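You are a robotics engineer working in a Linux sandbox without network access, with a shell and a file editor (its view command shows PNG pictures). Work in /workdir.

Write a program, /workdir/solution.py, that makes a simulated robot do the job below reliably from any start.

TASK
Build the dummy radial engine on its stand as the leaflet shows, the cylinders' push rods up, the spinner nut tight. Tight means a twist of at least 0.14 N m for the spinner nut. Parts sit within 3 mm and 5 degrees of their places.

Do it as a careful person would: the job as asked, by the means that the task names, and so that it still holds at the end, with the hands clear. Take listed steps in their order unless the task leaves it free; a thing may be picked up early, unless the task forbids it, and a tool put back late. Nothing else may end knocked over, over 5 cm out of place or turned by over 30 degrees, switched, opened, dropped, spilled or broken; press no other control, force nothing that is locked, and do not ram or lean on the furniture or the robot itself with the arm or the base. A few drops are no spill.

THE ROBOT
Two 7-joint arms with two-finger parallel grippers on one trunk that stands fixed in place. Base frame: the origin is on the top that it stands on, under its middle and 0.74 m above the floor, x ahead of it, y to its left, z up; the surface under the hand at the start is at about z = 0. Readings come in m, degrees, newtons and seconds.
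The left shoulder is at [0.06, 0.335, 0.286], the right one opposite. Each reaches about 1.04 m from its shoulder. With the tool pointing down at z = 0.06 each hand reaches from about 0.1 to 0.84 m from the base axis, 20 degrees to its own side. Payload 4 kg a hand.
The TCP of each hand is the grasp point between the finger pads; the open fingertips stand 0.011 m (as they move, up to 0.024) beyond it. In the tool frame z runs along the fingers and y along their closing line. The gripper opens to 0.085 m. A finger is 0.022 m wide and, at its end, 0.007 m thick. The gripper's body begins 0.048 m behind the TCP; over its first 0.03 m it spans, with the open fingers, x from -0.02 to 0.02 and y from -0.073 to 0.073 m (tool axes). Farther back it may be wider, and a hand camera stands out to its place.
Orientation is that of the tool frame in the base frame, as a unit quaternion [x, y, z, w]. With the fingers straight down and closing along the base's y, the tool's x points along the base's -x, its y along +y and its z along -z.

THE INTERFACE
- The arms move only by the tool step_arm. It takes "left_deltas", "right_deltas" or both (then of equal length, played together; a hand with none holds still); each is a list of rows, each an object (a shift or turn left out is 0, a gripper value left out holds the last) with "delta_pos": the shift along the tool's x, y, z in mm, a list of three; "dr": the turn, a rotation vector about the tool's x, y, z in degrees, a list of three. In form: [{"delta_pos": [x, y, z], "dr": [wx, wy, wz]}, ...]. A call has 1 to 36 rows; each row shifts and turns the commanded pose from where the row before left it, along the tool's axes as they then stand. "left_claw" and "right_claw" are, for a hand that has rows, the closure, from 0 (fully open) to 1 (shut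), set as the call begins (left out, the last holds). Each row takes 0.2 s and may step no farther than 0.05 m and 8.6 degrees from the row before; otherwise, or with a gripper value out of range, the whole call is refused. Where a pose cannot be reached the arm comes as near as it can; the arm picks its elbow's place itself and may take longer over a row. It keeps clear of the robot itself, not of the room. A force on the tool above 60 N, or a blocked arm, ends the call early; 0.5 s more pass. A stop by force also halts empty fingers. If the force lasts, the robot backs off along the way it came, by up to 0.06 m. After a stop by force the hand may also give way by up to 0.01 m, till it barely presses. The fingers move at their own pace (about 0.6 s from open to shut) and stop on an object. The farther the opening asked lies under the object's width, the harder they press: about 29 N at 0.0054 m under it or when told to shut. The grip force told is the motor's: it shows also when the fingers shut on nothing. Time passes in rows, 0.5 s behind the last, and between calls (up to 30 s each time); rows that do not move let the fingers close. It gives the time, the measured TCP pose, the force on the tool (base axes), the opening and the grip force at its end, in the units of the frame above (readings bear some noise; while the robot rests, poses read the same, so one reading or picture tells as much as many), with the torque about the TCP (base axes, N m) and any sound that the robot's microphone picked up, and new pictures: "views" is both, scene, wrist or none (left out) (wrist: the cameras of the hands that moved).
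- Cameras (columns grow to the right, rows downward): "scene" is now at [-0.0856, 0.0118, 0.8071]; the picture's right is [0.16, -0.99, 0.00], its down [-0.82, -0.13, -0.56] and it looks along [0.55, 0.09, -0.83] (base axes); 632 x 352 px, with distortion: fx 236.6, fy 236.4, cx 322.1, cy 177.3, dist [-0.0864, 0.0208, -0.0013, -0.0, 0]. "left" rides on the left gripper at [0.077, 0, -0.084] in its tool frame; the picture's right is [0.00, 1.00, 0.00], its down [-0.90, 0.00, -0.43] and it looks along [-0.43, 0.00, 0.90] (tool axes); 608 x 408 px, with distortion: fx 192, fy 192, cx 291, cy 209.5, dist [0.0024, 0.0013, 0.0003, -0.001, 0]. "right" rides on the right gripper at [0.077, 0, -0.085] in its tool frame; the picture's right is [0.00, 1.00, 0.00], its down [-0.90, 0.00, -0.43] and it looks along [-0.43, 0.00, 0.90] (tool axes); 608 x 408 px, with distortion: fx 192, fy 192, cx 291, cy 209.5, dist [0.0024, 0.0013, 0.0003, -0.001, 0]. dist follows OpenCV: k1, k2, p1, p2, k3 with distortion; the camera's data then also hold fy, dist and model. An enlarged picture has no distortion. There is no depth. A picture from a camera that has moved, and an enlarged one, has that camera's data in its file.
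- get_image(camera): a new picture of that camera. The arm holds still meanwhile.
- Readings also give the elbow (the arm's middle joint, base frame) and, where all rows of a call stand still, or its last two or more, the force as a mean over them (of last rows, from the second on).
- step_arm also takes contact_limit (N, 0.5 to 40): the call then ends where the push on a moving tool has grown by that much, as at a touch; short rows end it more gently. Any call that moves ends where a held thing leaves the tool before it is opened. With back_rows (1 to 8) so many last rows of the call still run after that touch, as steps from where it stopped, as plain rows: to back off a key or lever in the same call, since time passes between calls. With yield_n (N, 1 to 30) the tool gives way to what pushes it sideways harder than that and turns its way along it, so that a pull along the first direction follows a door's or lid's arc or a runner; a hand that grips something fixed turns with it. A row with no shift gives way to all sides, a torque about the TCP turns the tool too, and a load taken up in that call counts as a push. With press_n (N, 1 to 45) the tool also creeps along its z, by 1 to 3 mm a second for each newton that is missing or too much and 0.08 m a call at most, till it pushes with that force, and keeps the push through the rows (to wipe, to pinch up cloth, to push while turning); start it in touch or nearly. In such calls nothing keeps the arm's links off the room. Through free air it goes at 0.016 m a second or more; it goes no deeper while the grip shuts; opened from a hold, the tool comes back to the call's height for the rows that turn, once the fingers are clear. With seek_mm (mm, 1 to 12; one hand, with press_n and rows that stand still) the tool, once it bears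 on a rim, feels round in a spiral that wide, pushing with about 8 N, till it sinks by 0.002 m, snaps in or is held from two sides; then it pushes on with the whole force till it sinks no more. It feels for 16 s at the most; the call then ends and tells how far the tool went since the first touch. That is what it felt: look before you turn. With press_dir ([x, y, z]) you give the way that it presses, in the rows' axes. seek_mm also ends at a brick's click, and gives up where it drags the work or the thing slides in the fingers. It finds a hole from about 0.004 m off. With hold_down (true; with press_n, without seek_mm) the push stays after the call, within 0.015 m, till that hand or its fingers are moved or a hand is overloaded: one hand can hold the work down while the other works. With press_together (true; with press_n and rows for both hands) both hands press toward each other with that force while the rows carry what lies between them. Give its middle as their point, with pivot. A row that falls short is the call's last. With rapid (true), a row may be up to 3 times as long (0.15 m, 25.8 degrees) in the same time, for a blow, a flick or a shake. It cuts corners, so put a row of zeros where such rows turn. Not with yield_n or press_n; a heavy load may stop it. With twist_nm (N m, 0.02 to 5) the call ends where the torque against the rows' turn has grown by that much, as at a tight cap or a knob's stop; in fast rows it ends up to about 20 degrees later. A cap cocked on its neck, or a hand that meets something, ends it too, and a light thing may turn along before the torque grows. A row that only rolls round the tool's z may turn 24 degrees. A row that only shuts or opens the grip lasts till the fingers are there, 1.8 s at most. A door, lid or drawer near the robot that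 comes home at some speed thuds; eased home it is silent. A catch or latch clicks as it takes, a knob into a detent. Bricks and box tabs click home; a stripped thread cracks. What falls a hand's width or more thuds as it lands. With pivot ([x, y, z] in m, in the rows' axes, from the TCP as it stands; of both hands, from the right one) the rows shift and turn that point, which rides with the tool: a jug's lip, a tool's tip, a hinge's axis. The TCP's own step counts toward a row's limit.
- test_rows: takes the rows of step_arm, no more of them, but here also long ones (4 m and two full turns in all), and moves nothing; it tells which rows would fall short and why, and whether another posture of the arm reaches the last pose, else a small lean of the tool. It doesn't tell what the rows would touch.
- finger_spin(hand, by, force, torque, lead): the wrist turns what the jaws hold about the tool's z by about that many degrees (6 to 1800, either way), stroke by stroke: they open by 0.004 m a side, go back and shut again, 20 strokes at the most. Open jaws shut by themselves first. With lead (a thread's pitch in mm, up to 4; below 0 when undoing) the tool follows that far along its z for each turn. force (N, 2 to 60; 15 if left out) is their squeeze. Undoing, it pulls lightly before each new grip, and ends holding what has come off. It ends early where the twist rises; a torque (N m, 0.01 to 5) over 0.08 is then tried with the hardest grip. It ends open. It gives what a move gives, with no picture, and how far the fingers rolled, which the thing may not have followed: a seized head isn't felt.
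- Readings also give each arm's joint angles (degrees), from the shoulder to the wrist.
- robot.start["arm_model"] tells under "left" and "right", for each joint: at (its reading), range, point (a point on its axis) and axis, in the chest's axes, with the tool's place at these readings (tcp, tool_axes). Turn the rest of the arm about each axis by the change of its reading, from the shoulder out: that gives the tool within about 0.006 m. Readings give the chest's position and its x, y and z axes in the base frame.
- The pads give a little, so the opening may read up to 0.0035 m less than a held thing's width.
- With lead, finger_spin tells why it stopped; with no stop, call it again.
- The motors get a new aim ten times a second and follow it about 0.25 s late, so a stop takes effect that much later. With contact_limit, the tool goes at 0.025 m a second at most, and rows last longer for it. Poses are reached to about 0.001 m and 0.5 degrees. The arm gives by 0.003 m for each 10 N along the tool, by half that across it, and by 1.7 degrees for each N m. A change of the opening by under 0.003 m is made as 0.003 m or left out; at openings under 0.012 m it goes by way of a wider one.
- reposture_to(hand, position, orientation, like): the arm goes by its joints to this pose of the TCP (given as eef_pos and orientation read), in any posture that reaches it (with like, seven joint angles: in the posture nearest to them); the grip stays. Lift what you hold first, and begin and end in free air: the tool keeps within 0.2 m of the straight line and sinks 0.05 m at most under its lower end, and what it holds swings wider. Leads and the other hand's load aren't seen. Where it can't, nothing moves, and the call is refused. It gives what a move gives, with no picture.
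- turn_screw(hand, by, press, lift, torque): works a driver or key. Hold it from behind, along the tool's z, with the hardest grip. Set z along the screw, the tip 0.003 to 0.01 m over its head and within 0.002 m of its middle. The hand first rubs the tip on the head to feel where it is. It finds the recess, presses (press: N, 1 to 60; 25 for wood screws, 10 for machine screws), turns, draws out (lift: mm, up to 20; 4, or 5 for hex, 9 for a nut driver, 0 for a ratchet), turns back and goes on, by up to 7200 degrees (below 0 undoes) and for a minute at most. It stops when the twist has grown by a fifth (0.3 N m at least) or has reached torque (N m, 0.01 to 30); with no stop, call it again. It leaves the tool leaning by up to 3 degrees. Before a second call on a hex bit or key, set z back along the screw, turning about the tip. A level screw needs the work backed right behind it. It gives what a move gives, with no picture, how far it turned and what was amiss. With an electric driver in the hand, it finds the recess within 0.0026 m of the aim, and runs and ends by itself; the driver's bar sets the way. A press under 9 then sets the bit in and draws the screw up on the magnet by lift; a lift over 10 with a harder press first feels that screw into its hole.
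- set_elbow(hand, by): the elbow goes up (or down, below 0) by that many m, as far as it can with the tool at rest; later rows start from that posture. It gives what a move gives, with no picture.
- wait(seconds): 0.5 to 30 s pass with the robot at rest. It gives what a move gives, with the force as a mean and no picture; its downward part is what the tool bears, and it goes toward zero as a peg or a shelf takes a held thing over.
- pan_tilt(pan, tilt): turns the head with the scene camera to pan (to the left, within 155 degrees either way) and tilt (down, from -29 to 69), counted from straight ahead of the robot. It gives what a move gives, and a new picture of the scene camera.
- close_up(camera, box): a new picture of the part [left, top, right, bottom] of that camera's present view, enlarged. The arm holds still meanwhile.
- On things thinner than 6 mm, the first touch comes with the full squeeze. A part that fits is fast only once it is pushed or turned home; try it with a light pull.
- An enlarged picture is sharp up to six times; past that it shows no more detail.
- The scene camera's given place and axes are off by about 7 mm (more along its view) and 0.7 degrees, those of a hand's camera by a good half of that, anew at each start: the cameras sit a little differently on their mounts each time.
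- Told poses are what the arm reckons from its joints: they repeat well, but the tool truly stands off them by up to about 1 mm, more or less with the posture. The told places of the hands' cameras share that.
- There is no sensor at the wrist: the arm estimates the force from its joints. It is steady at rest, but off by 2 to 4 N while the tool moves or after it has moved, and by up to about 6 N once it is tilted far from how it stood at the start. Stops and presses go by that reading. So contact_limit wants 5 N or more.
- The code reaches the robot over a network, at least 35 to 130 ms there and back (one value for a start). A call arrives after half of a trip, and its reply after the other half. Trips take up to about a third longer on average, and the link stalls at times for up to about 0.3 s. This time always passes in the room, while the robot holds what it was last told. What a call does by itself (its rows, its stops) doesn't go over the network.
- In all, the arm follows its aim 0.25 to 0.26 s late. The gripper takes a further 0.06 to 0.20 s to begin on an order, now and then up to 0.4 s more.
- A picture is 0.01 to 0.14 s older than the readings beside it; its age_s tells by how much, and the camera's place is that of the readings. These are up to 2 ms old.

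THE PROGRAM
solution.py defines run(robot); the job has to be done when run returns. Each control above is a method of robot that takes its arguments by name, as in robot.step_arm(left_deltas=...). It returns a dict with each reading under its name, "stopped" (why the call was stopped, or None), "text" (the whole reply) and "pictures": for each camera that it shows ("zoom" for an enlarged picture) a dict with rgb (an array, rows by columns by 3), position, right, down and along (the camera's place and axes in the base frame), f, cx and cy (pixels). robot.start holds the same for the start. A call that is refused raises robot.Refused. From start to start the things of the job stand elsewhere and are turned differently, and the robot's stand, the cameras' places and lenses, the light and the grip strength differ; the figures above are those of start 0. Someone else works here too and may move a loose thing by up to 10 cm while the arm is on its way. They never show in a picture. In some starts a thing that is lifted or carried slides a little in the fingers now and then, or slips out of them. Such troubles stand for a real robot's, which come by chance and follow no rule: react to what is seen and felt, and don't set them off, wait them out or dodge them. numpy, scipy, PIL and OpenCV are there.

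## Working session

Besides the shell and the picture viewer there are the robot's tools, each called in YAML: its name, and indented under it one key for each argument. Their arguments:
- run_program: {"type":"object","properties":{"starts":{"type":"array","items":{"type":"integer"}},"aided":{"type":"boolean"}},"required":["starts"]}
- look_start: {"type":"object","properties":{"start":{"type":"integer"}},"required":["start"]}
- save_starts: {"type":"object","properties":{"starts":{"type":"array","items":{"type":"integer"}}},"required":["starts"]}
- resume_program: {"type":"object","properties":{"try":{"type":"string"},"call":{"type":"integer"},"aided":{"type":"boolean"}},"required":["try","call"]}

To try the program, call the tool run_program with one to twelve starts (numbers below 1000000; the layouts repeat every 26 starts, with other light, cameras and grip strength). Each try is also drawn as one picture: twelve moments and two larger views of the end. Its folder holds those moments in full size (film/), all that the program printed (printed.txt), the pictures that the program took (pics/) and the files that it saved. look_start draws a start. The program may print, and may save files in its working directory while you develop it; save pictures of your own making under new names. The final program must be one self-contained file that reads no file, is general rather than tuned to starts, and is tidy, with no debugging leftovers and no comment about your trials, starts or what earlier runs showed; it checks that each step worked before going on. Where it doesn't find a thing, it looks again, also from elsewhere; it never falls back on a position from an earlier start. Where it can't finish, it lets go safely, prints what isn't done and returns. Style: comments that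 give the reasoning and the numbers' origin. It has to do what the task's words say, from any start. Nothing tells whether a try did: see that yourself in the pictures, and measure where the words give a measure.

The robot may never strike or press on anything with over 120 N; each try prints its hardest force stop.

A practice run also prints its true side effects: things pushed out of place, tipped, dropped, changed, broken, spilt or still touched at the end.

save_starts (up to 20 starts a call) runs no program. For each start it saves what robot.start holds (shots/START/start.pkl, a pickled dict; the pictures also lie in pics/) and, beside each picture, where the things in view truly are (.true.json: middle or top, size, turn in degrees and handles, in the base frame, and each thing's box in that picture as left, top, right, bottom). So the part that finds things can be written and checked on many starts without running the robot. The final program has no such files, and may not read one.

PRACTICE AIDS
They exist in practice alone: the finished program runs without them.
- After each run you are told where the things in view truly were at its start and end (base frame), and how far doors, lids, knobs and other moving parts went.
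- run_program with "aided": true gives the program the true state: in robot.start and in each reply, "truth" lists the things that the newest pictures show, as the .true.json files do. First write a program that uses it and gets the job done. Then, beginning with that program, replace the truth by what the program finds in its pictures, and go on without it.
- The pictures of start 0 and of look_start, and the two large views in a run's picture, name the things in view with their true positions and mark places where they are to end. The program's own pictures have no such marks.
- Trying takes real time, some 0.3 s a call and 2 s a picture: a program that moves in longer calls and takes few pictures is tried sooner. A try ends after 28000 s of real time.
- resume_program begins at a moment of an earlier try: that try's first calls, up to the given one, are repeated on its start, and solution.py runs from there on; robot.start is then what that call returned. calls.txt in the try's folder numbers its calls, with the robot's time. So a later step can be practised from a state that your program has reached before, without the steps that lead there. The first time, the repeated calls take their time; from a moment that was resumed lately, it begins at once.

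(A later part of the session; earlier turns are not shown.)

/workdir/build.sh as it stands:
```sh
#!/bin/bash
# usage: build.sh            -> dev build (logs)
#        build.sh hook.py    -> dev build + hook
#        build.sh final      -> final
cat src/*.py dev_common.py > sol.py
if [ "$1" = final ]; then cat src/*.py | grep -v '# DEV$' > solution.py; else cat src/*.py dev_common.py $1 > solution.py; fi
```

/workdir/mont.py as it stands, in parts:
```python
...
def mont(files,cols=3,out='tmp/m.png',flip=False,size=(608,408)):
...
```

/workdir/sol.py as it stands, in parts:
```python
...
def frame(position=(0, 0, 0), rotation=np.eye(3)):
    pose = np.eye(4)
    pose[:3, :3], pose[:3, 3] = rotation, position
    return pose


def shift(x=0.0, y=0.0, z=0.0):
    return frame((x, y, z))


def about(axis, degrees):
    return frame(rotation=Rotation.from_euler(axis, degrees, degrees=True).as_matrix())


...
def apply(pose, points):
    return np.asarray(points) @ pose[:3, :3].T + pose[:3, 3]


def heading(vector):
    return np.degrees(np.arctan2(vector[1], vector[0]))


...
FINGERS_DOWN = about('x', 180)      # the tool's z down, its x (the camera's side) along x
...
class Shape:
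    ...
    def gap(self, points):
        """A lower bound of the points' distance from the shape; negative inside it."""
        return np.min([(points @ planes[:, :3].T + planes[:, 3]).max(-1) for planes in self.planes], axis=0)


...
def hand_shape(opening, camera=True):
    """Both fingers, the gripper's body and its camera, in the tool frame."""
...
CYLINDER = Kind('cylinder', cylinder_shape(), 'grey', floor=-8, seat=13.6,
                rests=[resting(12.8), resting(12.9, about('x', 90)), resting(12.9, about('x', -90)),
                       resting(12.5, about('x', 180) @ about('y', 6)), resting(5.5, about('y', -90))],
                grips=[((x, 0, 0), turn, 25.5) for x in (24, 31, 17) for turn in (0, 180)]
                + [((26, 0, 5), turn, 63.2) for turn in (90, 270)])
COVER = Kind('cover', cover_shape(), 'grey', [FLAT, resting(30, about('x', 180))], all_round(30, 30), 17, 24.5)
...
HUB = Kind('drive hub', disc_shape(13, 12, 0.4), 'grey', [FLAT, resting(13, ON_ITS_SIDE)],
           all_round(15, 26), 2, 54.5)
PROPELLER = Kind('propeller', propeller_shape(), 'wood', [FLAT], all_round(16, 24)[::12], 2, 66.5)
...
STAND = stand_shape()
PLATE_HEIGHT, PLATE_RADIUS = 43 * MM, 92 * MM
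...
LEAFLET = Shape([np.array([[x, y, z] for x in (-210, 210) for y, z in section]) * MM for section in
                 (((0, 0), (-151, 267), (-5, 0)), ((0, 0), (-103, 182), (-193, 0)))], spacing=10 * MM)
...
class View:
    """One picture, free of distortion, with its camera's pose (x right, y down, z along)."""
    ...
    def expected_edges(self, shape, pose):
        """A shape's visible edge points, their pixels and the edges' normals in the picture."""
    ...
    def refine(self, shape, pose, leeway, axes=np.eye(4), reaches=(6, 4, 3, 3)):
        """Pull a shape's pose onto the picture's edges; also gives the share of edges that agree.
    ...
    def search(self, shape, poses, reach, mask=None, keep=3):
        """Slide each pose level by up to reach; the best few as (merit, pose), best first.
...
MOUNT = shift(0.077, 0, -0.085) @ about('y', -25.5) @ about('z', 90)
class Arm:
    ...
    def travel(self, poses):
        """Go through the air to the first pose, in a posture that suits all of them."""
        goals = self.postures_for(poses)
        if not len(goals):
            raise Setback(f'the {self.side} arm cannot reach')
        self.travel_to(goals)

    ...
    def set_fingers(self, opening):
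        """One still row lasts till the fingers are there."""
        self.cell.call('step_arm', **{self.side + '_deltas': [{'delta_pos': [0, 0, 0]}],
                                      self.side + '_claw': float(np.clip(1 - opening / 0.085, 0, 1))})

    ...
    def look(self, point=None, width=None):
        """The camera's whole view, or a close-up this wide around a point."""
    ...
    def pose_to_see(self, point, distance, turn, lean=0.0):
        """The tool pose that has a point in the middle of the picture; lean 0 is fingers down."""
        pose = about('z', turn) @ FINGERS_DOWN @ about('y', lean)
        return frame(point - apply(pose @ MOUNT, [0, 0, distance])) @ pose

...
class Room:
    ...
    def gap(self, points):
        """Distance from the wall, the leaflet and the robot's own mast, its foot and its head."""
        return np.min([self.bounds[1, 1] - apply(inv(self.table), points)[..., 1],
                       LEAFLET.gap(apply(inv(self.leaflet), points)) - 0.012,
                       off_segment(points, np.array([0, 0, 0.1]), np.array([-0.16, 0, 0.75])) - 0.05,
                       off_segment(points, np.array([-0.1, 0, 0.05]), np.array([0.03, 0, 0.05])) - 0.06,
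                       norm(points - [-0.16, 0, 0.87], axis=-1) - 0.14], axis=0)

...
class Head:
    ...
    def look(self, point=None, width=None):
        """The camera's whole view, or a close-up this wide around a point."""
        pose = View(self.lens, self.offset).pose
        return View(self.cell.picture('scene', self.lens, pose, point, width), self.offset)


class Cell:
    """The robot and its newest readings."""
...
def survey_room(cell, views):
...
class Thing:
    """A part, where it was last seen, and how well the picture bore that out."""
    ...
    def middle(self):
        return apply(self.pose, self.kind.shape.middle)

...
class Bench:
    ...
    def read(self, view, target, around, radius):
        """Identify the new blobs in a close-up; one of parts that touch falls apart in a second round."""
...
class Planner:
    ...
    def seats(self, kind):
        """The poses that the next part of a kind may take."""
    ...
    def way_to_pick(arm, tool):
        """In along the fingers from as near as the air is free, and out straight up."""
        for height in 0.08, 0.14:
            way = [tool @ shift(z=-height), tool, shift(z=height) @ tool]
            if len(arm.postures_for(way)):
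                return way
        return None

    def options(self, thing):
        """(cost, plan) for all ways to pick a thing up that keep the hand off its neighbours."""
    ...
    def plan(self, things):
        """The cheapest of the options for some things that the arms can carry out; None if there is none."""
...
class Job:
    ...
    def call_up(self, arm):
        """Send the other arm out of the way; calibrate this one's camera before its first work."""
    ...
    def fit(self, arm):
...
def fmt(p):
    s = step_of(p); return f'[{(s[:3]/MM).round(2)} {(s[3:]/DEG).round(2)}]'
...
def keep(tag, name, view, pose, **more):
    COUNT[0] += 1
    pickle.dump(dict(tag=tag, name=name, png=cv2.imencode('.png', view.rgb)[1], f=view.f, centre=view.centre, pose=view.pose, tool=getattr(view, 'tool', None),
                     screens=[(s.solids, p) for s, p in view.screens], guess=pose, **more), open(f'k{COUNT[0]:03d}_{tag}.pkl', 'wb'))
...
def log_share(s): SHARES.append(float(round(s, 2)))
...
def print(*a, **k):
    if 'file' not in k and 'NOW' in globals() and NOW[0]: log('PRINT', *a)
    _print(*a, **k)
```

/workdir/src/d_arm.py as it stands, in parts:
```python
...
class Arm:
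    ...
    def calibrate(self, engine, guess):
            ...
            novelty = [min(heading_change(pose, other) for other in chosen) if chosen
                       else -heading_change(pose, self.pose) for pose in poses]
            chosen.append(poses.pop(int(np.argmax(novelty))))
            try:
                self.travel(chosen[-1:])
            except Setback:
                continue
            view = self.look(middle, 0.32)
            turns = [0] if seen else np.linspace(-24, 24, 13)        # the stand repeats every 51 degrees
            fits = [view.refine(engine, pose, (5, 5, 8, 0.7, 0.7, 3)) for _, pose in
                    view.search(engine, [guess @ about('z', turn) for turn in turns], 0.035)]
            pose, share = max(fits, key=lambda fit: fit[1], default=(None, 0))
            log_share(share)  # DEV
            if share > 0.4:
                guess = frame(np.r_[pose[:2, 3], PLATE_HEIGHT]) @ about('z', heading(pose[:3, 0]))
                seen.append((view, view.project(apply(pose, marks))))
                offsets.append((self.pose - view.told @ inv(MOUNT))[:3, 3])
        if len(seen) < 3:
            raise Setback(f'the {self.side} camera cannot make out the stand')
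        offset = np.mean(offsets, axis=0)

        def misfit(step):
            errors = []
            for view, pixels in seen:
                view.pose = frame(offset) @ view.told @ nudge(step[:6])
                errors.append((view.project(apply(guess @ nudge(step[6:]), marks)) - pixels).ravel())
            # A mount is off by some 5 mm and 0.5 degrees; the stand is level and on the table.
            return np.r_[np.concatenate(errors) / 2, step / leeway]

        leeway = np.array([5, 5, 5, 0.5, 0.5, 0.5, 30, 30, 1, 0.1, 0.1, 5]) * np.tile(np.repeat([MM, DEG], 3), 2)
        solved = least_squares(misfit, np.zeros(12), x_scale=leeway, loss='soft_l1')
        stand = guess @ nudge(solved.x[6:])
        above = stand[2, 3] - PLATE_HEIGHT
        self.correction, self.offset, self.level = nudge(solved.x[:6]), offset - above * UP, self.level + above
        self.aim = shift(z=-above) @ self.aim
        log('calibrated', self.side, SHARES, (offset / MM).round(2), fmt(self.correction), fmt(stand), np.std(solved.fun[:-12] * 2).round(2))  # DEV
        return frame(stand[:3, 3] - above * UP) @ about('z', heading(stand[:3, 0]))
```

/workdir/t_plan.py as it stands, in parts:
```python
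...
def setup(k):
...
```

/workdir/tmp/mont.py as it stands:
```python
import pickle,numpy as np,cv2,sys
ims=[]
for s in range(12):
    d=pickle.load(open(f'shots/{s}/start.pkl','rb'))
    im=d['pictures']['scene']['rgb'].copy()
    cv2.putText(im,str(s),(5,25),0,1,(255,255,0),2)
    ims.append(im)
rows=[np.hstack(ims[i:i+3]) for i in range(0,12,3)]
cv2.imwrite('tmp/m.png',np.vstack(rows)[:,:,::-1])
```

```bash
cd /workdir && head -70 runs/017_start17/log.txt | cut -c1-230; ls runs/017_start17 | head -50
```

```text
3 leaflet 1.58
45 calibrated right [0.41, 0.52, 0.4, 0.42, 0.5, 0.48] [-0.88 -0.93  3.36] [[ 3.82  2.32 -2.56] [-0.29 -0.24  1.64]] [[ 450.71 -207.73   46.94] [  0.11   0.07 104.63]] 3.97
50 survey 1 14
50 found 2 cylinder [ 0.492 -0.309  0.015] yaw 91 up 1.0 m 1.75 [('cyl', 2.65), ('spi', 2.47), ('cyl', 2.35)] truth finned c d=[-2.9  3.5  0.5] yaw 92.0 tilt 0
50 found 3 drive hub [ 0.531 -0.094  0.006] yaw 0 up 1.0 m 2.58 [('dri', 3.48), ('spi', 2.94), ('spi', 2.28)] truth drive hu d=[ 2.  -3.5 -0. ] yaw 128.0 tilt 0
50 found 4 cylinder [ 0.316 -0.251  0.016] yaw -57 up 1.0 m 2.10 [('cyl', 3.0), ('spi', 2.18), ('spi', 1.95)] truth finned c d=[2.9 4.6 0.5] yaw -56.0 tilt 0
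50 found 5 None [('cyl', 1.25), ('cyl', 1.07), ('cyl', 1.04)] None
50 found 6 spinner nut [ 0.629 -0.014  0.013] yaw -127 up 0.0 m 1.52 [('spi', 2.32), ('cyl', 2.25), ('spi', 2.15)] truth drive hu d=[100.1  76.6   7. ] yaw 128.0 tilt 0
50 found 7 ignition ring [ 0.629 -0.249  0.005] yaw 0 up 1.0 m 2.50 [('ign', 3.4)] truth ignition d=[-4.5 -2.  -0. ] yaw -2.0 tilt 0
50 found 8 propeller [ 0.49  -0.396  0.006] yaw 5 up 1.0 m 1.94 [('pro', 2.84), ('cyl', 1.69), ('cyl', 1.5)] truth wooden p d=[-4.6  4.7  0. ] yaw 8.0 tilt 0
50 found 9 None [('cyl', 2.3), ('cov', 1.96), ('spi', 1.92)] None
50 found 10 cylinder [ 0.184 -0.291  0.015] yaw -132 up 1.0 m 2.03 [('cyl', 2.93), ('spi', 2.34), ('spi', 1.98)] truth finned c d=[4.7 9.5 0.5] yaw -131.0 tilt 0
50 found 11 cylinder [ 0.183 -0.355  0.015] yaw 6 up 1.0 m 2.15 [('cyl', 3.05), ('spi', 2.44), ('spi', 2.13)] truth finned c d=[ 4.8 11.8  0.5] yaw 7.0 tilt 0
50 found 12 washer [ 0.742 -0.277  0.016] yaw -0 up 1.0 m 2.31 [('was', 3.01), ('spi', 1.99), ('was', 1.92)] truth propelle d=[-7.9 -5.4 -0. ] yaw -9.0 tilt 0
50 found 13 spinner nut [ 0.785 -0.157  0.013] yaw -119 up 0.0 m 1.77 [('spi', 2.67), ('dri', 2.35), ('spi', 2.35)] truth spinner  d=[-4.1 -9.  -0. ] yaw -101.0 tilt 90
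50 found 14 cover [ 0.745 -0.413  0.015] yaw 0 up 1.0 m 2.09 [('cov', 2.99), ('cyl', 1.78), ('spi', 1.59)] truth crankcas d=[-12.   -2.3  -0. ] yaw -33.0 tilt 0
50 found 15 None [('spi', 1.59), ('cyl', 1.56), ('dri', 1.54)] None
50 found 16 None [('spi', 1.65), ('cov', 1.6), ('cyl', 1.6)] None
50 PLAN cylinder right [ 0.316 -0.251  0.016] turn 0 lean 15 play 0.008 
86 survey 17 2
86 found 18 cylinder [ 0.312 -0.258  0.015] yaw -59 up 1.0 m 1.72 [('cyl', 2.62), ('cyl', 2.32), ('cyl', 2.23)] truth finned c d=[-1.3 -1.6  0.5] yaw -56.0 tilt 0
86 found 19 cylinder [ 0.252 -0.167  0.015] yaw 101 up 1.0 m 1.58 [('cyl', 2.48), ('spi', 2.37), ('cyl', 2.23)] truth finned c d=[ 3.6 -2.4  0.5] yaw 105.0 tilt 0
86 PLAN cylinder right [ 0.312 -0.258  0.015] turn 0 lean 15 play 0.016 
93 survey 20 1
93 found 21 cylinder [ 0.312 -0.258  0.015] yaw -59 up 1.0 m 1.73 [('cyl', 2.63), ('cyl', 2.26), ('cyl', 2.17)] truth finned c d=[-1.2 -2.1  0.5] yaw -56.0 tilt 0
101 shut z=29.0 off=[[ 0.26 -0.05 -0.1 ] [ 0.16  0.04 -0.  ]] F=[-1.7  1.2  1.7] w=25.6 stop=None
108 held 22 cylinder 0.98 [[-0.12 -0.12 -0.01] [0.01 0.01 0.35]] w=25.6 truth finned c d=[-0.7 -0.3  0.1] yaw -49.0 tilt 0
112 depth [[ 2.36  0.05 21.18] [-0.01 -0.78 -0.23]] [ 0.5 -1.4 -1. ] False
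113 held 23 cylinder 1.01 [[-0.03 -0.17 -0.12] [ 0.01 -0.23  0.33]] w=25.6 truth finned c d=[-0.7  0.1 -0.4] yaw -49.0 tilt 1
115 depth [[-1.42 -0.57 24.43] [-0.03  0.58  0.41]] [-1.2  2.8 -0.9] False
117 held 24 cylinder 1.04 [[-0.01 -0.08 -0.01] [ 0.01 -0.04  0.2 ]] w=25.6 truth finned c d=[-0.6 -0.1 -0.5] yaw -49.0 tilt 0
120 depth [[ 2.44  0.53 21.27] [ 0.27 -0.26 -0.51]] [-2.4  1.4 -0.7] False
121 PRINT Setback: the cylinder does not go on.
126 held 25 cylinder 0.93 [[0.01 0.05 0.07] [0.02 0.08 0.16]] w=25.6 truth finned c d=[-0.5 -0.5  0.2] yaw -58.0 tilt 0
128 set down z=28.7 off=[[ 0.15 -0.34 -1.9 ] [0.12 0.18 0.22]] F=[-2.   2.8  1.4] w=25.6 stop=None
131 PLAN cylinder right [ 0.63  -0.12   0.015] turn 0 lean 0 play 0.016 
133 gone ignition ring [ 0.629 -0.249  0.005]
133 survey 26 3
133 found 27 cylinder [ 0.629 -0.121  0.015] yaw -60 up 1.0 m 1.86 [('cyl', 2.76), ('cyl', 2.31), ('cyl', 2.29)] truth finned c d=[-0.6 -2.4  0.5] yaw -57.0 tilt 0
133 found 28 None [('spi', 1.71), ('cyl', 1.68), ('cyl', 1.57)] None
133 found 29 ignition ring [ 0.629 -0.241  0.005] yaw -0 up 1.0 m 1.93 [('ign', 2.83)] truth ignition d=[-4.5  6.4 -0. ] yaw -2.0 tilt 0
142 shut z=29.0 off=[[-0.14  0.37 -0.1 ] [-0.06 -0.1  -0.17]] F=[-0.5  1.1  0.6] w=25.6 stop=None
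147 held 30 cylinder 1.03 [[-0.21  0.14 -0.07] [ 0.01 -0.13  0.04]] w=25.6 truth finned c d=[-0.4 -0.7 -1.1] yaw -50.0 tilt 0
151 depth [[ 0.73  0.37 23.92] [-0.04  0.23 -0.07]] [-1.9  2.9  0.1] False
152 held 31 cylinder 1.06 [[-0.01  0.08  0.02] [-0.01  0.06  0.02]] w=25.6 truth finned c d=[-0.4 -1.2 -0.2] yaw -50.0 tilt 0
156 depth [[-0.89  0.07 23.88] [-0.07 -0.34 -0.09]] [-3.4  1.9  0.5] False
157 held 32 cylinder 1.07 [[-0.11  0.03 -0.02] [-0.01 -0.02  0.16]] w=25.6 truth finned c d=[-0.5 -0.9 -0.9] yaw -49.0 tilt 0
161 depth [[-1.15  0.15 23.79] [0.09 0.14 0.26]] [-1.9  2.6  1.1] False
161 PRINT Setback: the cylinder does not go on.
167 held 33 cylinder 0.99 [[ 0.12 -0.02  0.03] [-0.02  0.13  0.08]] w=25.6 truth finned c d=[-0.  -1.2 -1.1] yaw -59.0 tilt 0
169 set down z=28.6 off=[[-0.32 -0.34 -1.86] [ 0.07 -0.02 -0.23]] F=[-0.6  2.   2.8] w=25.6 stop=None
171 PLAN cylinder right [ 0.63  -0.12   0.015] turn 0 lean 0 play 0.016 
173 survey 34 2
173 found 35 cylinder [ 0.629 -0.121  0.015] yaw -60 up 1.0 m 1.90 [('cyl', 2.8), ('cyl', 2.35), ('cyl', 2.34)] truth finned c d=[-0.7 -2.7  0.5] yaw -59.0 tilt 0
173 found 36 None [('spi', 1.74), ('cyl', 1.59), ('cyl', 1.58)] None
181 shut z=29.3 off=[[ 0.06  0.15 -0.4 ] [-0.06 -0.1  -0.24]] F=[-0.7  1.5 -1. ] w=25.6 stop=None
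187 held 37 cylinder 1.07 [[-0.36  0.17 -0.17] [ 0.   -0.28  0.02]] w=25.6 truth finned c d=[ 0.2 -0.8 -0.2] yaw -50.0 tilt 0
188 depth [[ 1.47  0.01 24.19] [ 0.11  0.33 -0.01]] [-3.8  2.8  4. ] False
190 held 38 cylinder 1.06 [[-0.08  0.09 -0.04] [-0.01 -0.08  0.03]] w=25.6 truth finned c d=[-0.  -0.7 -0.1] yaw -50.0 tilt 0
192 depth [[ 1.22  0.45 24.19] [-0.02 -0.15 -0.09]] [-2.2  1.5  0.6] False
194 held 39 cylinder 1.09 [[-0.11  0.05  0.04] [-0.02  0.12  0.05]] w=25.6 truth finned c d=[-0.9 -1.  -1.1] yaw -50.0 tilt 0
195 depth [[ 1.77 -0.06 24.08] [0.08 0.29 0.01]] [-5.   2.1  4.9] False
196 PRINT Setback: the cylinder does not go on.
202 held 40 cylinder 0.98 [[ 0.03 -0.06  0.1 ] [-0.03  0.23  0.08]] w=25.6 truth finned c d=[-0.2 -0.4 -0.9] yaw -60.0 tilt 0
204 set down z=28.7 off=[[ 0. -0.  0.] [ 0. -0. -0.]] F=[-1.3  0.3  0.9] w=25.6 stop=stopped in row 1 (right hand): the force on the tool changed by as much as was asked; the commanded pose now lies on the row's line, as far along
206 PLAN cylinder right [ 0.63  -0.12   0.015] turn 0 lean 0 play 0.016 
209 survey 41 2
209 found 42 cylinder [ 0.629 -0.121  0.015] yaw -60 up 1.0 m 1.85 [('cyl', 2.75), ('cyl', 2.39), ('cyl', 2.34)] truth finned c d=[-0.9 -2.1  0.5] yaw -60.0 tilt 0
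209 found 43 None [('spi', 1.9), ('cyl', 1.67), ('cyl', 1.63)] None
217 shut z=29.1 off=[[-0.31  0.28 -0.2 ] [0.06 0.1  0.02]] F=[-3.   1.7  0.1] w=25.6 stop=None
calls.txt
film
film.png
k002_found.pkl
k003_found.pkl
k004_found.pkl
k005_found.pkl
k006_found.pkl
k007_found.pkl
k008_found.pkl
k009_found.pkl
k010_found.pkl
k011_found.pkl
k012_found.pkl
k013_found.pkl
k014_found.pkl
k015_found.pkl
k016_found.pkl
k018_found.pkl
k019_found.pkl
k021_found.pkl
k022_held.pkl
k023_held.pkl
k024_held.pkl
k025_held.pkl
k027_found.pkl
k028_found.pkl
k029_found.pkl
k030_held.pkl
k031_held.pkl
k032_held.pkl
k033_held.pkl
k035_found.pkl
k036_found.pkl
k037_held.pkl
k038_held.pkl
k039_held.pkl
k040_held.pkl
k042_found.pkl
k043_found.pkl
k044_held.pkl
k045_held.pkl
k046_held.pkl
k047_held.pkl
k049_found.pkl
k050_found.pkl
k051_held.pkl
k052_held.pkl
k053_held.pkl
k054_held.pkl
```

View /workdir/runs/017_start0/film.png

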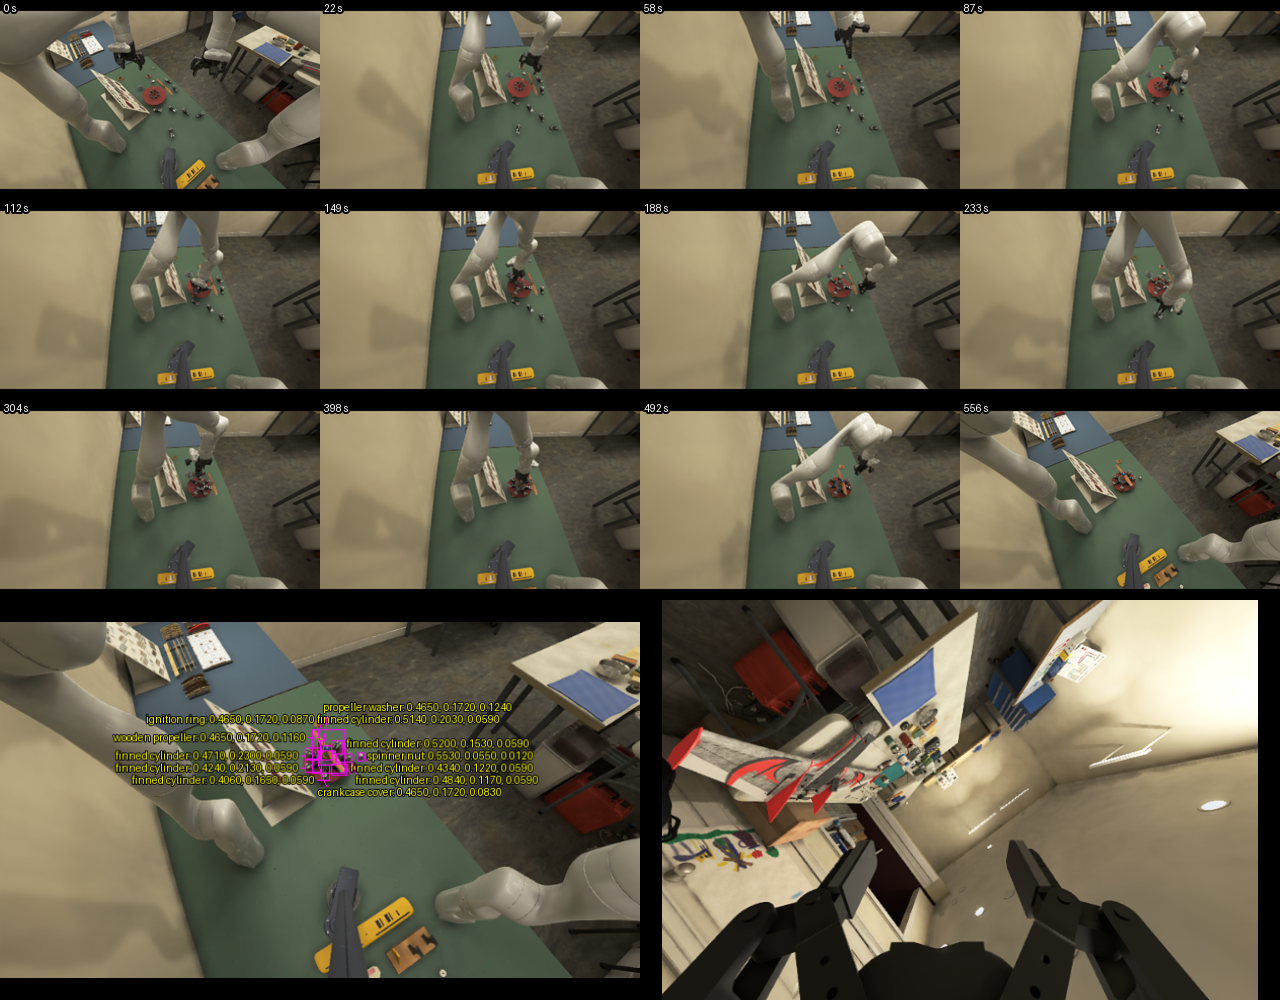

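```bash
cd /workdir && ls runs/017_start17/pics | head -24; cat mont.py; head -30 runs/017_start17/calls.txt | cut -c1-200
```

```text
000_left.json
000_left.png
000_right.json
000_right.png
000_scene.json
000_scene.png
001_scene.json
001_scene.png
002_scene.json
002_scene.png
006_zoom.json
006_zoom.png
009_zoom.json
009_zoom.png
012_zoom.json
012_zoom.png
015_zoom.json
015_zoom.png
017_zoom.json
017_zoom.png
020_zoom.json
020_zoom.png
022_right.json
022_right.png
import cv2,numpy as np,sys,glob
def mont(files,cols=3,out='tmp/m.png',flip=False,size=(608,408)):
    L=[]
    for f in files:
        im=cv2.imread(f) if isinstance(f,str) else f
        im=cv2.resize(im,size,interpolation=cv2.INTER_AREA)
        if flip: im=im[::-1,::-1].copy()
        if isinstance(f,str): cv2.putText(im,f.split('/')[-1][:-4],(3,14),0,.5,(0,255,255),1)
        L.append(im)
    while len(L)%cols: L.append(L[0]*0)
    cv2.imwrite(out,np.vstack([np.hstack(L[i:i+cols]) for i in range(0,len(L),cols)]))
if __name__=='__main__':
    mont(sys.argv[2:],int(sys.argv[1]))
1 1.1 s pan_tilt
2 3.1 s pan_tilt
3 9.6 s reposture_to
4 12.4 s reposture_to
5 12.4 s close_up
6 21.7 s reposture_to
7 21.8 s close_up
8 28.9 s reposture_to
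9 29.0 s close_up
10 39.0 s reposture_to
11 39.0 s close_up
12 41.8 s reposture_to
13 41.9 s close_up
14 45.1 s reposture_to
15 45.2 s close_up
16 49.5 s reposture_to
17 49.5 s get_image
18 49.7 s get_image
19 49.9 s close_up
20 51.9 s close_up
21 52.5 s close_up
22 53.2 s close_up
23 57.0 s close_up
24 57.3 s close_up
25 60.2 s close_up
26 62.2 s close_up
27 63.2 s close_up
28 66.0 s close_up
29 66.6 s close_up
30 72.7 s step_arm
```

```bash
cd /workdir && python mont.py 3 runs/017_start17/pics/{006,009,012,015,017,020}_zoom.png
```

```text
(no output)
```

View /workdir/tmp/m.png

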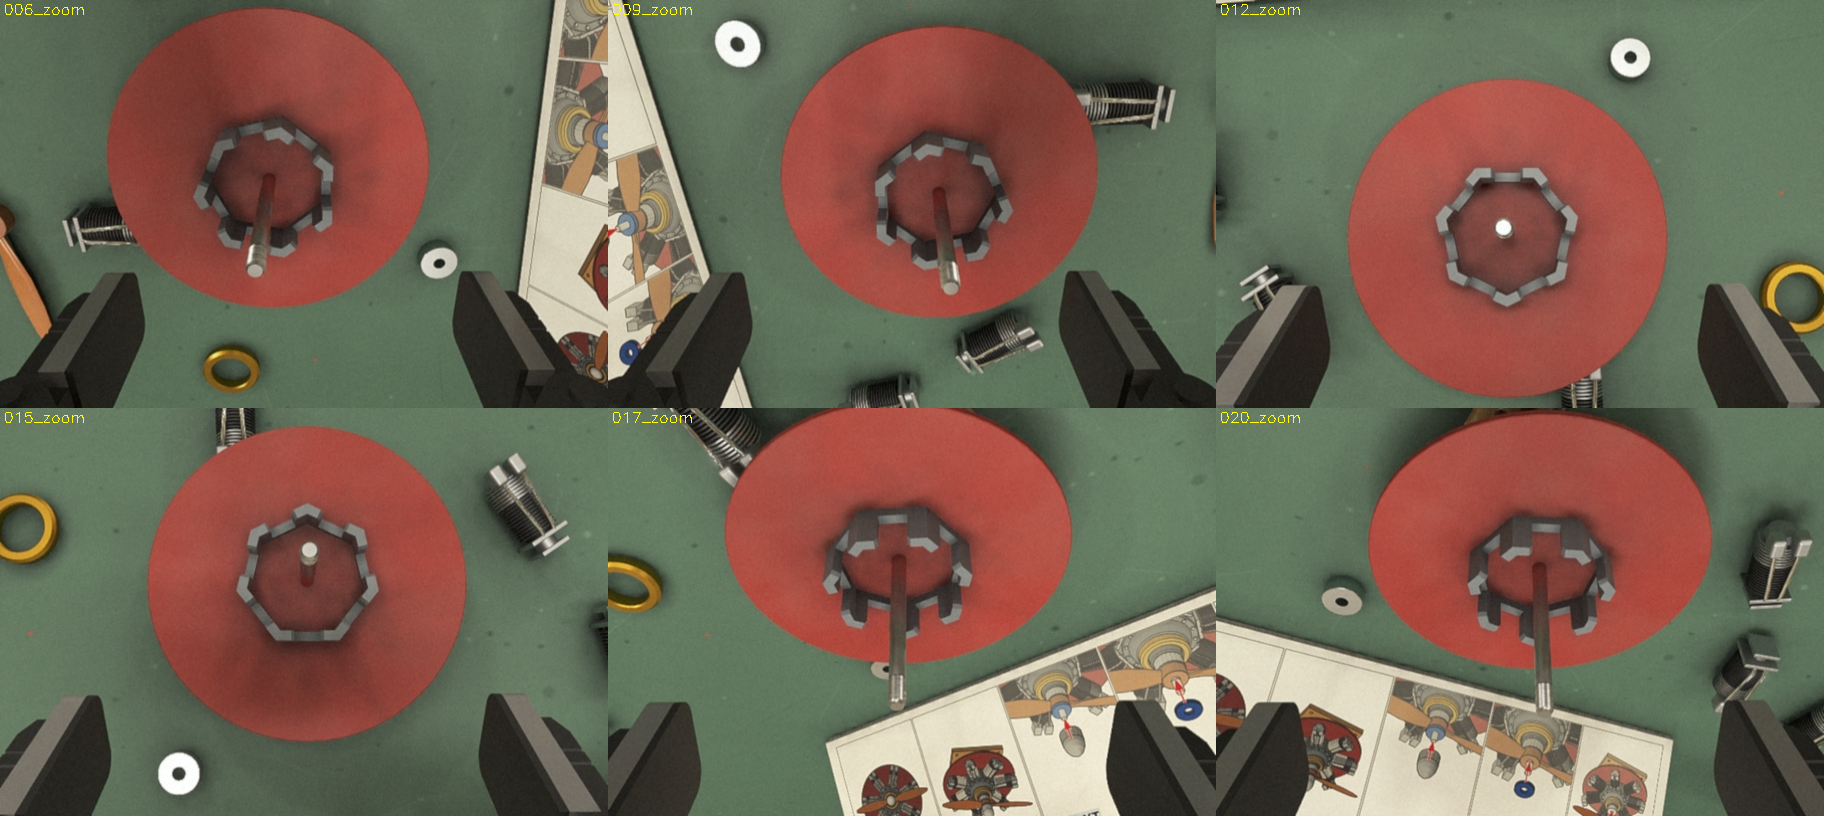

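```bash
cd /workdir && cat runs/017_start17/pics/006_zoom.json | head -c 700; cat > t_cal.py <<'E'
from sol import *
import sol, time, sys
def load(p):
    d=json.load(open(p+'.json')); d['rgb']=cv2.imread(p+'.png')[...,::-1]; return d
if __name__=='__main__':
  for n in '006 009 012 015 017 020'.split():
    v=View(load(f'runs/017_start17/pics/{n}_zoom'))
    v.screens=[(hand_shape(.085,False),v.told@inv(MOUNT))]
    guess=shift(.4507,-.2077,.043)@about('z',90)
    t=time.time()
    fits=[(round(m,2),)+v.refine(STAND,p,(5,5,8,.7,.7,3)) for m,p in v.search(STAND,[guess@about('z',t) for t in np.linspace(-24,24,13)],.035,keep=13)]
    print(n,[(m,round(heading(p[:3,0])),float(round(s,2))) for m,p,s in fits],time.time()-t)
E
python t_cal.py
```

```text
{"position": [0.3502, -0.19, 0.2849], "right": [0.0028, 1.0, 0.0045], "down": [0.902, -0.0044, 0.4318], "along": [0.4318, 0.0029, -0.902], "f": 476.6, "cx": 304.6, "cy": 204.8, "age_s": 0.053}006 [(0.32, 66, 0.56), (0.32, 91, 0.5), (0.31, 94, 0.48), (0.31, 87, 0.52), (0.31, 102, 0.5), (0.31, 82, 0.49), (0.31, 74, 0.49), (0.3, 99, 0.49), (0.3, 106, 0.51), (0.3, 113, 0.55), (0.29, 77, 0.52), (0.28, 71, 0.42), (0.28, 109, 0.47)] 0.5252010822296143
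009 [(0.33, 90, 0.49), (0.33, 87, 0.47), (0.32, 94, 0.51), (0.32, 102, 0.52), (0.31, 116, 0.5), (0.31, 110, 0.5), (0.31, 80, 0.48), (0.31, 76, 0.52), (0.31, 98, 0.5), (0.31, 105, 0.45), (0.3, 78, 0.52), (0.29, 65, 0.51), (0.29, 70, 0.48)] 0.8243317604064941
012 [(0.32, 90, 0.83), (0.31, 92, 0.75), (0.31, 66, 0.49), (0.3, 88, 0.55), (0.29, 115, 0.48), (0.29, 110, 0.41), (0.28, 83, 0.41), (0.28, 98, 0.4), (0.28, 70, 0.4), (0.28, 101, 0.43), (0.27, 106, 0.4), (0.26, 79, 0.42), (0.26, 75, 0.41)] 0.5516335964202881
015 [(0.35, 90, 0.91), (0.34, 94, 0.47), (0.33, 90, 0.91), (0.32, 78, 0.46), (0.32, 83, 0.45), (0.31, 115, 0.7), (0.31, 66, 0.73), (0.3, 98, 0.38), (0.3, 101, 0.47), (0.3, 74, 0.47), (0.3, 106, 0.48), (0.29, 69, 0.44), (0.29, 110, 0.45)] 0.49209117889404297
017 [(0.37, 90, 0.55), (0.35, 94, 0.54), (0.35, 88, 0.52), (0.33, 66, 0.48), (0.32, 70, 0.5), (0.32, 98, 0.48), (0.31, 110, 0.47), (0.3, 83, 0.53), (0.3, 115, 0.48), (0.3, 74, 0.5), (0.29, 103, 0.46), (0.29, 76, 0.5), (0.28, 105, 0.51)] 0.5154767036437988
020 [(0.38, 90, 0.51), (0.35, 92, 0.49), (0.34, 87, 0.49), (0.32, 83, 0.47), (0.31, 98, 0.49), (0.31, 78, 0.4), (0.3, 113, 0.47), (0.3, 70, 0.44), (0.29, 76, 0.51), (0.29, 103, 0.45), (0.29, 65, 0.37), (0.28, 110, 0.28), (0.28, 106, 0.37)] 0.5026226043701172
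```

```bash
cd /workdir && cat > tmp/t.py <<'E'
import sys; sys.path.insert(0,'.')
from t_cal import *
from mont import mont
ims=[]
for n in '006 009 012 015 017 020'.split():
    v=View(load(f'runs/017_start17/pics/{n}_zoom'))
    v.screens=[(hand_shape(.085,False),v.told@inv(MOUNT))]
    guess=shift(.4507,-.2077,.043)@about('z',90)
    m,p=v.search(STAND,[guess],.035)[0]
    print(fmt(p),end=' ')
    for k in range(3):
        p,s=v.refine(STAND,p,(5,5,8,.7,.7,3),reaches=(10,6,4,3))
        print(round(s,2),end=' ')
    print(fmt(p))
    im=v.rgb[...,::-1].copy()
    for u in v.expected_edges(STAND,p)[1]: cv2.circle(im,tuple(u.round().astype(int)),0,(0,255,255),-1)
    ims.append(im)
mont(ims)
E
python tmp/t.py
```

```text
[[ 447.57 -208.97   43.  ] [ 0.  0. 90.]] 0.91 0.96 0.96 [[ 455.86 -209.89   30.15] [-0.44  0.13 90.13]]
[[ 455.45 -204.05   43.  ] [ 0.  0. 90.]] 0.55 0.96 0.96 [[ 447.11 -205.75   30.04] [ 0.22  0.05 90.2 ]]
[[ 448.58 -202.8    43.  ] [ 0.  0. 90.]] 0.83 0.82 0.82 [[ 448.94 -204.47   29.89] [ 0.03  0.23 90.29]]
[[ 454.2  -209.11   43.  ] [ 0.  0. 90.]] 0.9 0.91 0.9 [[ 454.28 -210.89   31.06] [-0.25 -0.16 90.33]]
[[ 451.98 -209.66   43.  ] [ 0.  0. 90.]] 0.93 0.94 0.93 [[ 457.84 -200.78   32.88] [-0.26 -0.27 90.04]]
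[[ 454.25 -208.13   43.  ] [ 0.  0. 90.]] 0.94 0.94 0.94 [[ 448.38 -198.6    32.77] [ 0.05 -0.28 90.12]]
```

View /workdir/tmp/m.png

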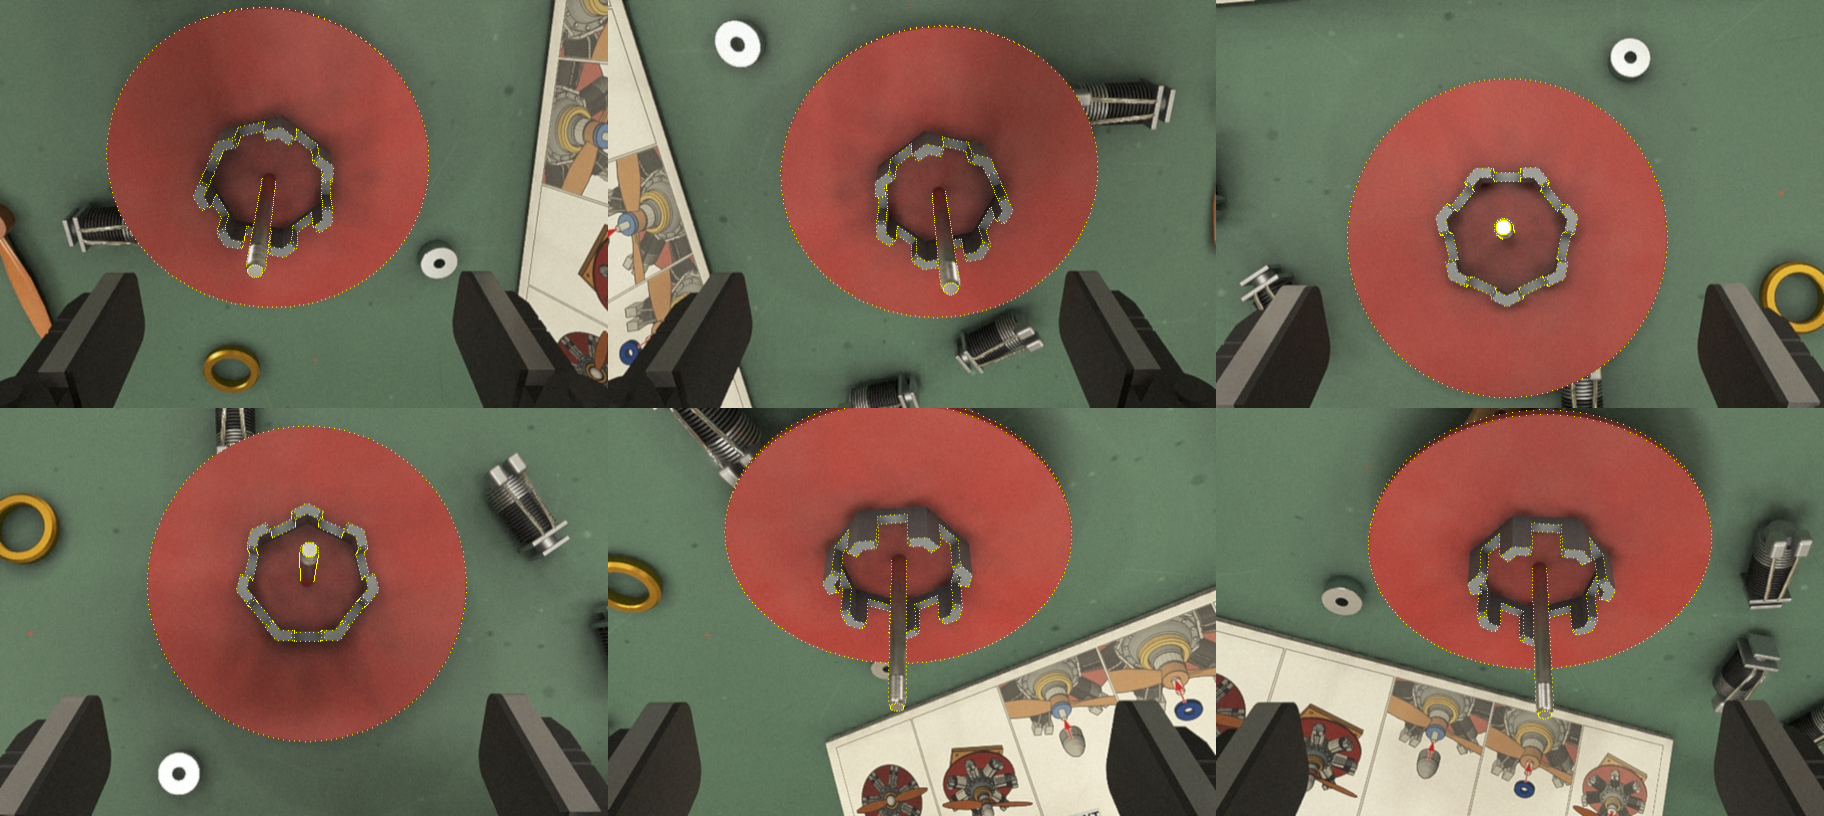

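```bash
cd /workdir && python - <<'E'
import re
s=open('src/d_arm.py').read()
old=s[s.index("            turns = [0] if seen else np.linspace(-24, 24, 13)"):s.index("                guess = frame(np.r_[pose[:2, 3], PLATE_HEIGHT])")]
new='''            # The stand repeats every 51 degrees, and the camera may sit some 20 mm off along its view.
            tries = [frame(depth * view.pose[:3, 2]) @ guess @ about('z', turn) for depth in np.linspace(-0.02, 0.02, 7)
                     for turn in ([0] if seen else range(-24, 25, 4))]
            fits = [view.refine(engine, pose, (8, 8, 8, 0.7, 0.7, 3), reaches=(8, 6, 4, 3, 3))
                    for _, pose in view.search(engine, tries, 0.035)]
            pose, share = max(fits, key=lambda fit: fit[1], default=(None, 0))
            log_share(share)  # DEV
            if share > 0.7:         # a right fit reaches 0.8 and more, a wrong turn about 0.5
'''
s=s.replace(old,new)
s=s.replace("leeway = np.array([5, 5, 5, 0.5,","leeway = np.array([5, 5, 10, 0.5,")
s=s.replace("# A mount is off by some 5 mm and 0.5 degrees;","# A mount is off by some 5 mm (twice that along its view) and 0.5 degrees;")
open('src/d_arm.py','w').write(s)
E
./build.sh; cat > tmp/t.py <<'E'
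import sys; sys.path.insert(0,'.')
from t_cal import *
for n in '006 009 012 015 017 020'.split():
    view=View(load(f'runs/017_start17/pics/{n}_zoom'))
    view.screens=[(hand_shape(.085,False),view.told@inv(MOUNT))]
    guess=shift(.4407,-.1977,.043)@about('z',79); t=time.time()
    tries = [frame(depth * view.pose[:3, 2]) @ guess @ about('z', turn) for depth in np.linspace(-0.02, 0.02, 7) for turn in range(-24, 25, 4)]
    fits = [view.refine(STAND, pose, (8, 8, 8, 0.7, 0.7, 3), reaches=(8, 6, 4, 3, 3)) for _, pose in view.search(STAND, tries, 0.035)]
    print([(round(s,2),fmt(p)) for p,s in fits],time.time()-t)
E
python tmp/t.py
cat > tmp/t2.py <<'E'
import sys; sys.path.insert(0,'.')
from t_plan import *
for k,kind,xy in [(3,PROPELLER,None),(4,PROPELLER,None),(7,PROPELLER,None),(15,PROPELLER,None),(18,PROPELLER,None),(19,PROPELLER,None),(2,CYLINDER,(.37,.11)),(10,CYLINDER,(.76,.02)),(11,CYLINDER,(.45,.33)),(12,HUB,None)]:
    cell,b,pl=setup(k)
    th=min([t for t in b.things if t.kind is kind],key=lambda t:norm(t.middle[:2]-(xy or (0,0))))
    S=cell.room.stand
    print(k,kind.name,'rel',apply(inv(S),th.middle).round(3),'r',norm((th.middle-S[:3,3])[:2]).round(3),'yaw',round(heading((inv(S)@th.pose)[:3,0])),'leaflet gap',LEAFLET.gap(apply(inv(cell.room.leaflet),th.middle[None])).round(3))
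    b.things=[th]
    for stage in 'bare','full':
        if stage=='full': b.fitted=[Thing(CYLINDER,s) for s in pl.seats(CYLINDER)]+[Thing(COVER,pl.seats(COVER)[0])]
        o=sorted(pl.options(th),key=lambda o:o[0]); p=pl.plan([th])
        print('   ',stage,len(o),p and (p.arm.side,p.grasp.turn,p.grasp.lean,p.play,p.fetch), [ (q.grasp.turn,q.grasp.lean,q.arm.side[0],pl.way_to_pick(q.arm,th.pose@q.grasp.tool) is not None) for _,q in o[:4]])
E
python tmp/t2.py
```

```text
[(np.float64(0.97), '[[ 455.86 -209.88   30.15] [-0.42  0.13 90.15]]'), (np.float64(0.97), '[[ 455.86 -209.88   30.15] [-0.42  0.13 90.09]]'), (np.float64(0.96), '[[ 455.86 -209.89   30.15] [-0.42  0.13 90.2 ]]')] 0.5973632335662842
[(np.float64(0.97), '[[ 447.12 -205.74   30.07] [ 0.2   0.05 90.2 ]]'), (np.float64(0.96), '[[ 447.11 -205.74   30.06] [ 0.21  0.04 90.14]]'), (np.float64(0.96), '[[ 447.12 -205.75   30.06] [ 0.2   0.04 90.25]]')] 0.6167213916778564
[(np.float64(0.82), '[[ 448.94 -204.47   29.89] [ 0.03  0.21 90.29]]'), (np.float64(0.83), '[[ 448.94 -204.47   29.88] [ 0.03  0.21 90.23]]'), (np.float64(0.82), '[[ 448.95 -204.47   29.89] [ 0.02  0.21 90.35]]')] 0.5425927639007568
[(np.float64(0.9), '[[ 454.28 -210.89   31.07] [-0.23 -0.15 90.36]]'), (np.float64(0.91), '[[ 454.28 -210.89   31.07] [-0.23 -0.15 90.26]]'), (np.float64(0.91), '[[ 454.28 -210.88   31.06] [-0.23 -0.15 90.43]]')] 0.6597900390625
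[(np.float64(0.94), '[[ 457.82 -200.8    32.93] [-0.25 -0.24 90.06]]'), (np.float64(0.93), '[[ 457.84 -200.77   32.89] [-0.25 -0.25 90.06]]'), (np.float64(0.93), '[[ 457.83 -200.79   32.91] [-0.25 -0.24 90.12]]')] 0.6538870334625244
[(np.float64(0.93), '[[ 448.43 -198.68   32.86] [ 0.02 -0.25 90.12]]'), (np.float64(0.93), '[[ 448.42 -198.66   32.85] [ 0.03 -0.25 90.05]]'), (np.float64(0.94), '[[ 448.41 -198.64   32.82] [ 0.03 -0.26 90.13]]')] 0.712130069732666
3 propeller rel [-0.117  0.034 -0.037] r 0.122 yaw -112 leaflet gap [0.285]
    bare 0 None []
    full 0 None []
4 propeller rel [-0.104 -0.046 -0.037] r 0.114 yaw -104 leaflet gap [0.285]
    bare 0 None []
    full 0 None []
7 propeller rel [-0.009 -0.129 -0.037] r 0.129 yaw -6 leaflet gap [0.161]
    bare 0 None []
    full 0 None []
15 propeller rel [-0.085  0.049 -0.037] r 0.098 yaw 91 leaflet gap [0.234]
    bare 6 ('left', 0, 15, 0.016, False) [(0, 15, 'l', True), (180, -15, 'l', True), (0, 15, 'l', True), (180, -15, 'l', True)]
    full 0 None []
18 propeller rel [-0.128  0.009 -0.037] r 0.128 yaw 75 leaflet gap [0.302]
    bare 0 None []
    full 0 None []
19 propeller rel [-0.136 -0.002 -0.037] r 0.136 yaw 91 leaflet gap [0.342]
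    bare 0 None []
    full 0 None []
2 cylinder rel [ 0.007  0.109 -0.028] r 0.109 yaw -27 leaflet gap [0.13]
    bare 0 None []
    full 0 None []
10 cylinder rel [ 0.141  0.353 -0.028] r 0.38 yaw 76 leaflet gap [0.09]
    bare 133 None [(0, 0, 'l', False), (0, 0, 'l', False), (0, 0, 'l', False), (0, 15, 'l', False)]
    full 133 None [(0, 0, 'l', False), (0, 0, 'l', False), (0, 0, 'l', False), (0, 15, 'l', False)]
11 cylinder rel [-0.108 -0.015 -0.028] r 0.109 yaw 68 leaflet gap [0.314]
    bare 5 ('left', 0, -30, 0.016, False) [(0, -30, 'l', True), (180, 30, 'l', True), (0, -30, 'l', True), (180, 30, 'r', False)]
    full 0 None []
12 drive hub rel [ 0.102  0.006 -0.037] r 0.102 yaw -17 leaflet gap [0.078]
    bare 66 ('right', 105, 0, 0.016, False) [(105, 0, 'r', True), (285, 0, 'r', True), (120, 0, 'r', True), (300, 0, 'r', True)]
    full 0 None []
```

```bash
cd /workdir && python - <<'E'
import glob,json,numpy as np
L=[]
for run,S in (('runs/017_start0',(.4645,.172)),('runs/017_start17',(.4507,-.2077))):
  for f in sorted(glob.glob(run+'/pics/*.json')):
    if 'true' in f: continue
    d=json.load(open(f)); 
    if 'position' not in d: continue
    p=np.array(d['position']); r=np.r_[S,.02]-p
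    el=np.degrees(np.arctan2(-r[2],np.hypot(*r[:2]))); a=r@d['along']/np.linalg.norm(r)
    u=r@d['right']/(r@d['along'])*d['f']+d['cx']; v=r@d['down']/(r@d['along'])*d['f']+d['cy']
    if a>0 and 0<u<608 and 0<v<408 and el<40 and 'scene' not in f: L.append((round(el),f,round(d['f']/np.linalg.norm(r))))
print(sorted(L)[:30])
E
```

```text
[(20, 'runs/017_start0/pics/263_left.json', 388), (22, 'runs/017_start0/pics/039_left.json', 416), (24, 'runs/017_start0/pics/064_left.json', 445), (33, 'runs/017_start0/pics/181_left.json', 600), (34, 'runs/017_start0/pics/211_left.json', 625), (35, 'runs/017_start0/pics/205_left.json', 623), (38, 'runs/017_start17/pics/096_right.json', 691), (38, 'runs/017_start17/pics/141_right.json', 693), (38, 'runs/017_start17/pics/178_right.json', 694), (38, 'runs/017_start17/pics/216_right.json', 695), (38, 'runs/017_start17/pics/251_right.json', 694), (38, 'runs/017_start17/pics/290_right.json', 698), (38, 'runs/017_start17/pics/332_right.json', 699), (39, 'runs/017_start0/pics/090_left.json', 705), (40, 'runs/017_start0/pics/139_left.json', 715)]
```

```bash
cd /workdir && cat > dev_e.py <<'E'

def run(robot):
    cell = Cell(robot)
    cell.room = survey_room(cell, [View(cell.head.lens)] + [cell.head.turn(pan, 62) for pan in (-40, 40)])
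    job = Job(cell); arm = job.builder; job.call_up(arm); S = cell.room.stand
    for turn in range(0, 360, 60):
        for lean, d in ((-45, .3), (-35, .3), (-30, .33)):
            try:
                arm.travel([arm.pose_to_see(S[:3, 3] * [1, 1, .5], d, turn, lean)])
            except Setback: continue
            v = arm.look(S[:3, 3] * [1, 1, .5], .3); keep('low', None, v, S); break
    eye = View(cell.head.turn(-10, 35).__dict__ and cell.head.lens).eye
    P = np.array([.35, -.1, .5]); ray = (P - eye) / norm(P - eye)
    for name, T in (('x', about('z', 180)), ('y', about('z', 90)), ('xx', about('z', 0))):
        pose = frame(P) @ about('z', heading(ray)) @ about('y', 30) @ T @ FINGERS_DOWN
        try: arm.travel([pose])
        except Setback as e: print(name, e); continue
        for w in (.085, .04, .028):
            arm.set_fingers(w)
            v = cell.head.look(apply(pose, [0, 0, -.09]), .5); keep('hand', None, v, arm.pose, w=arm.opening)
E
./build.sh dev_e.py
```

```text
(no output)
```

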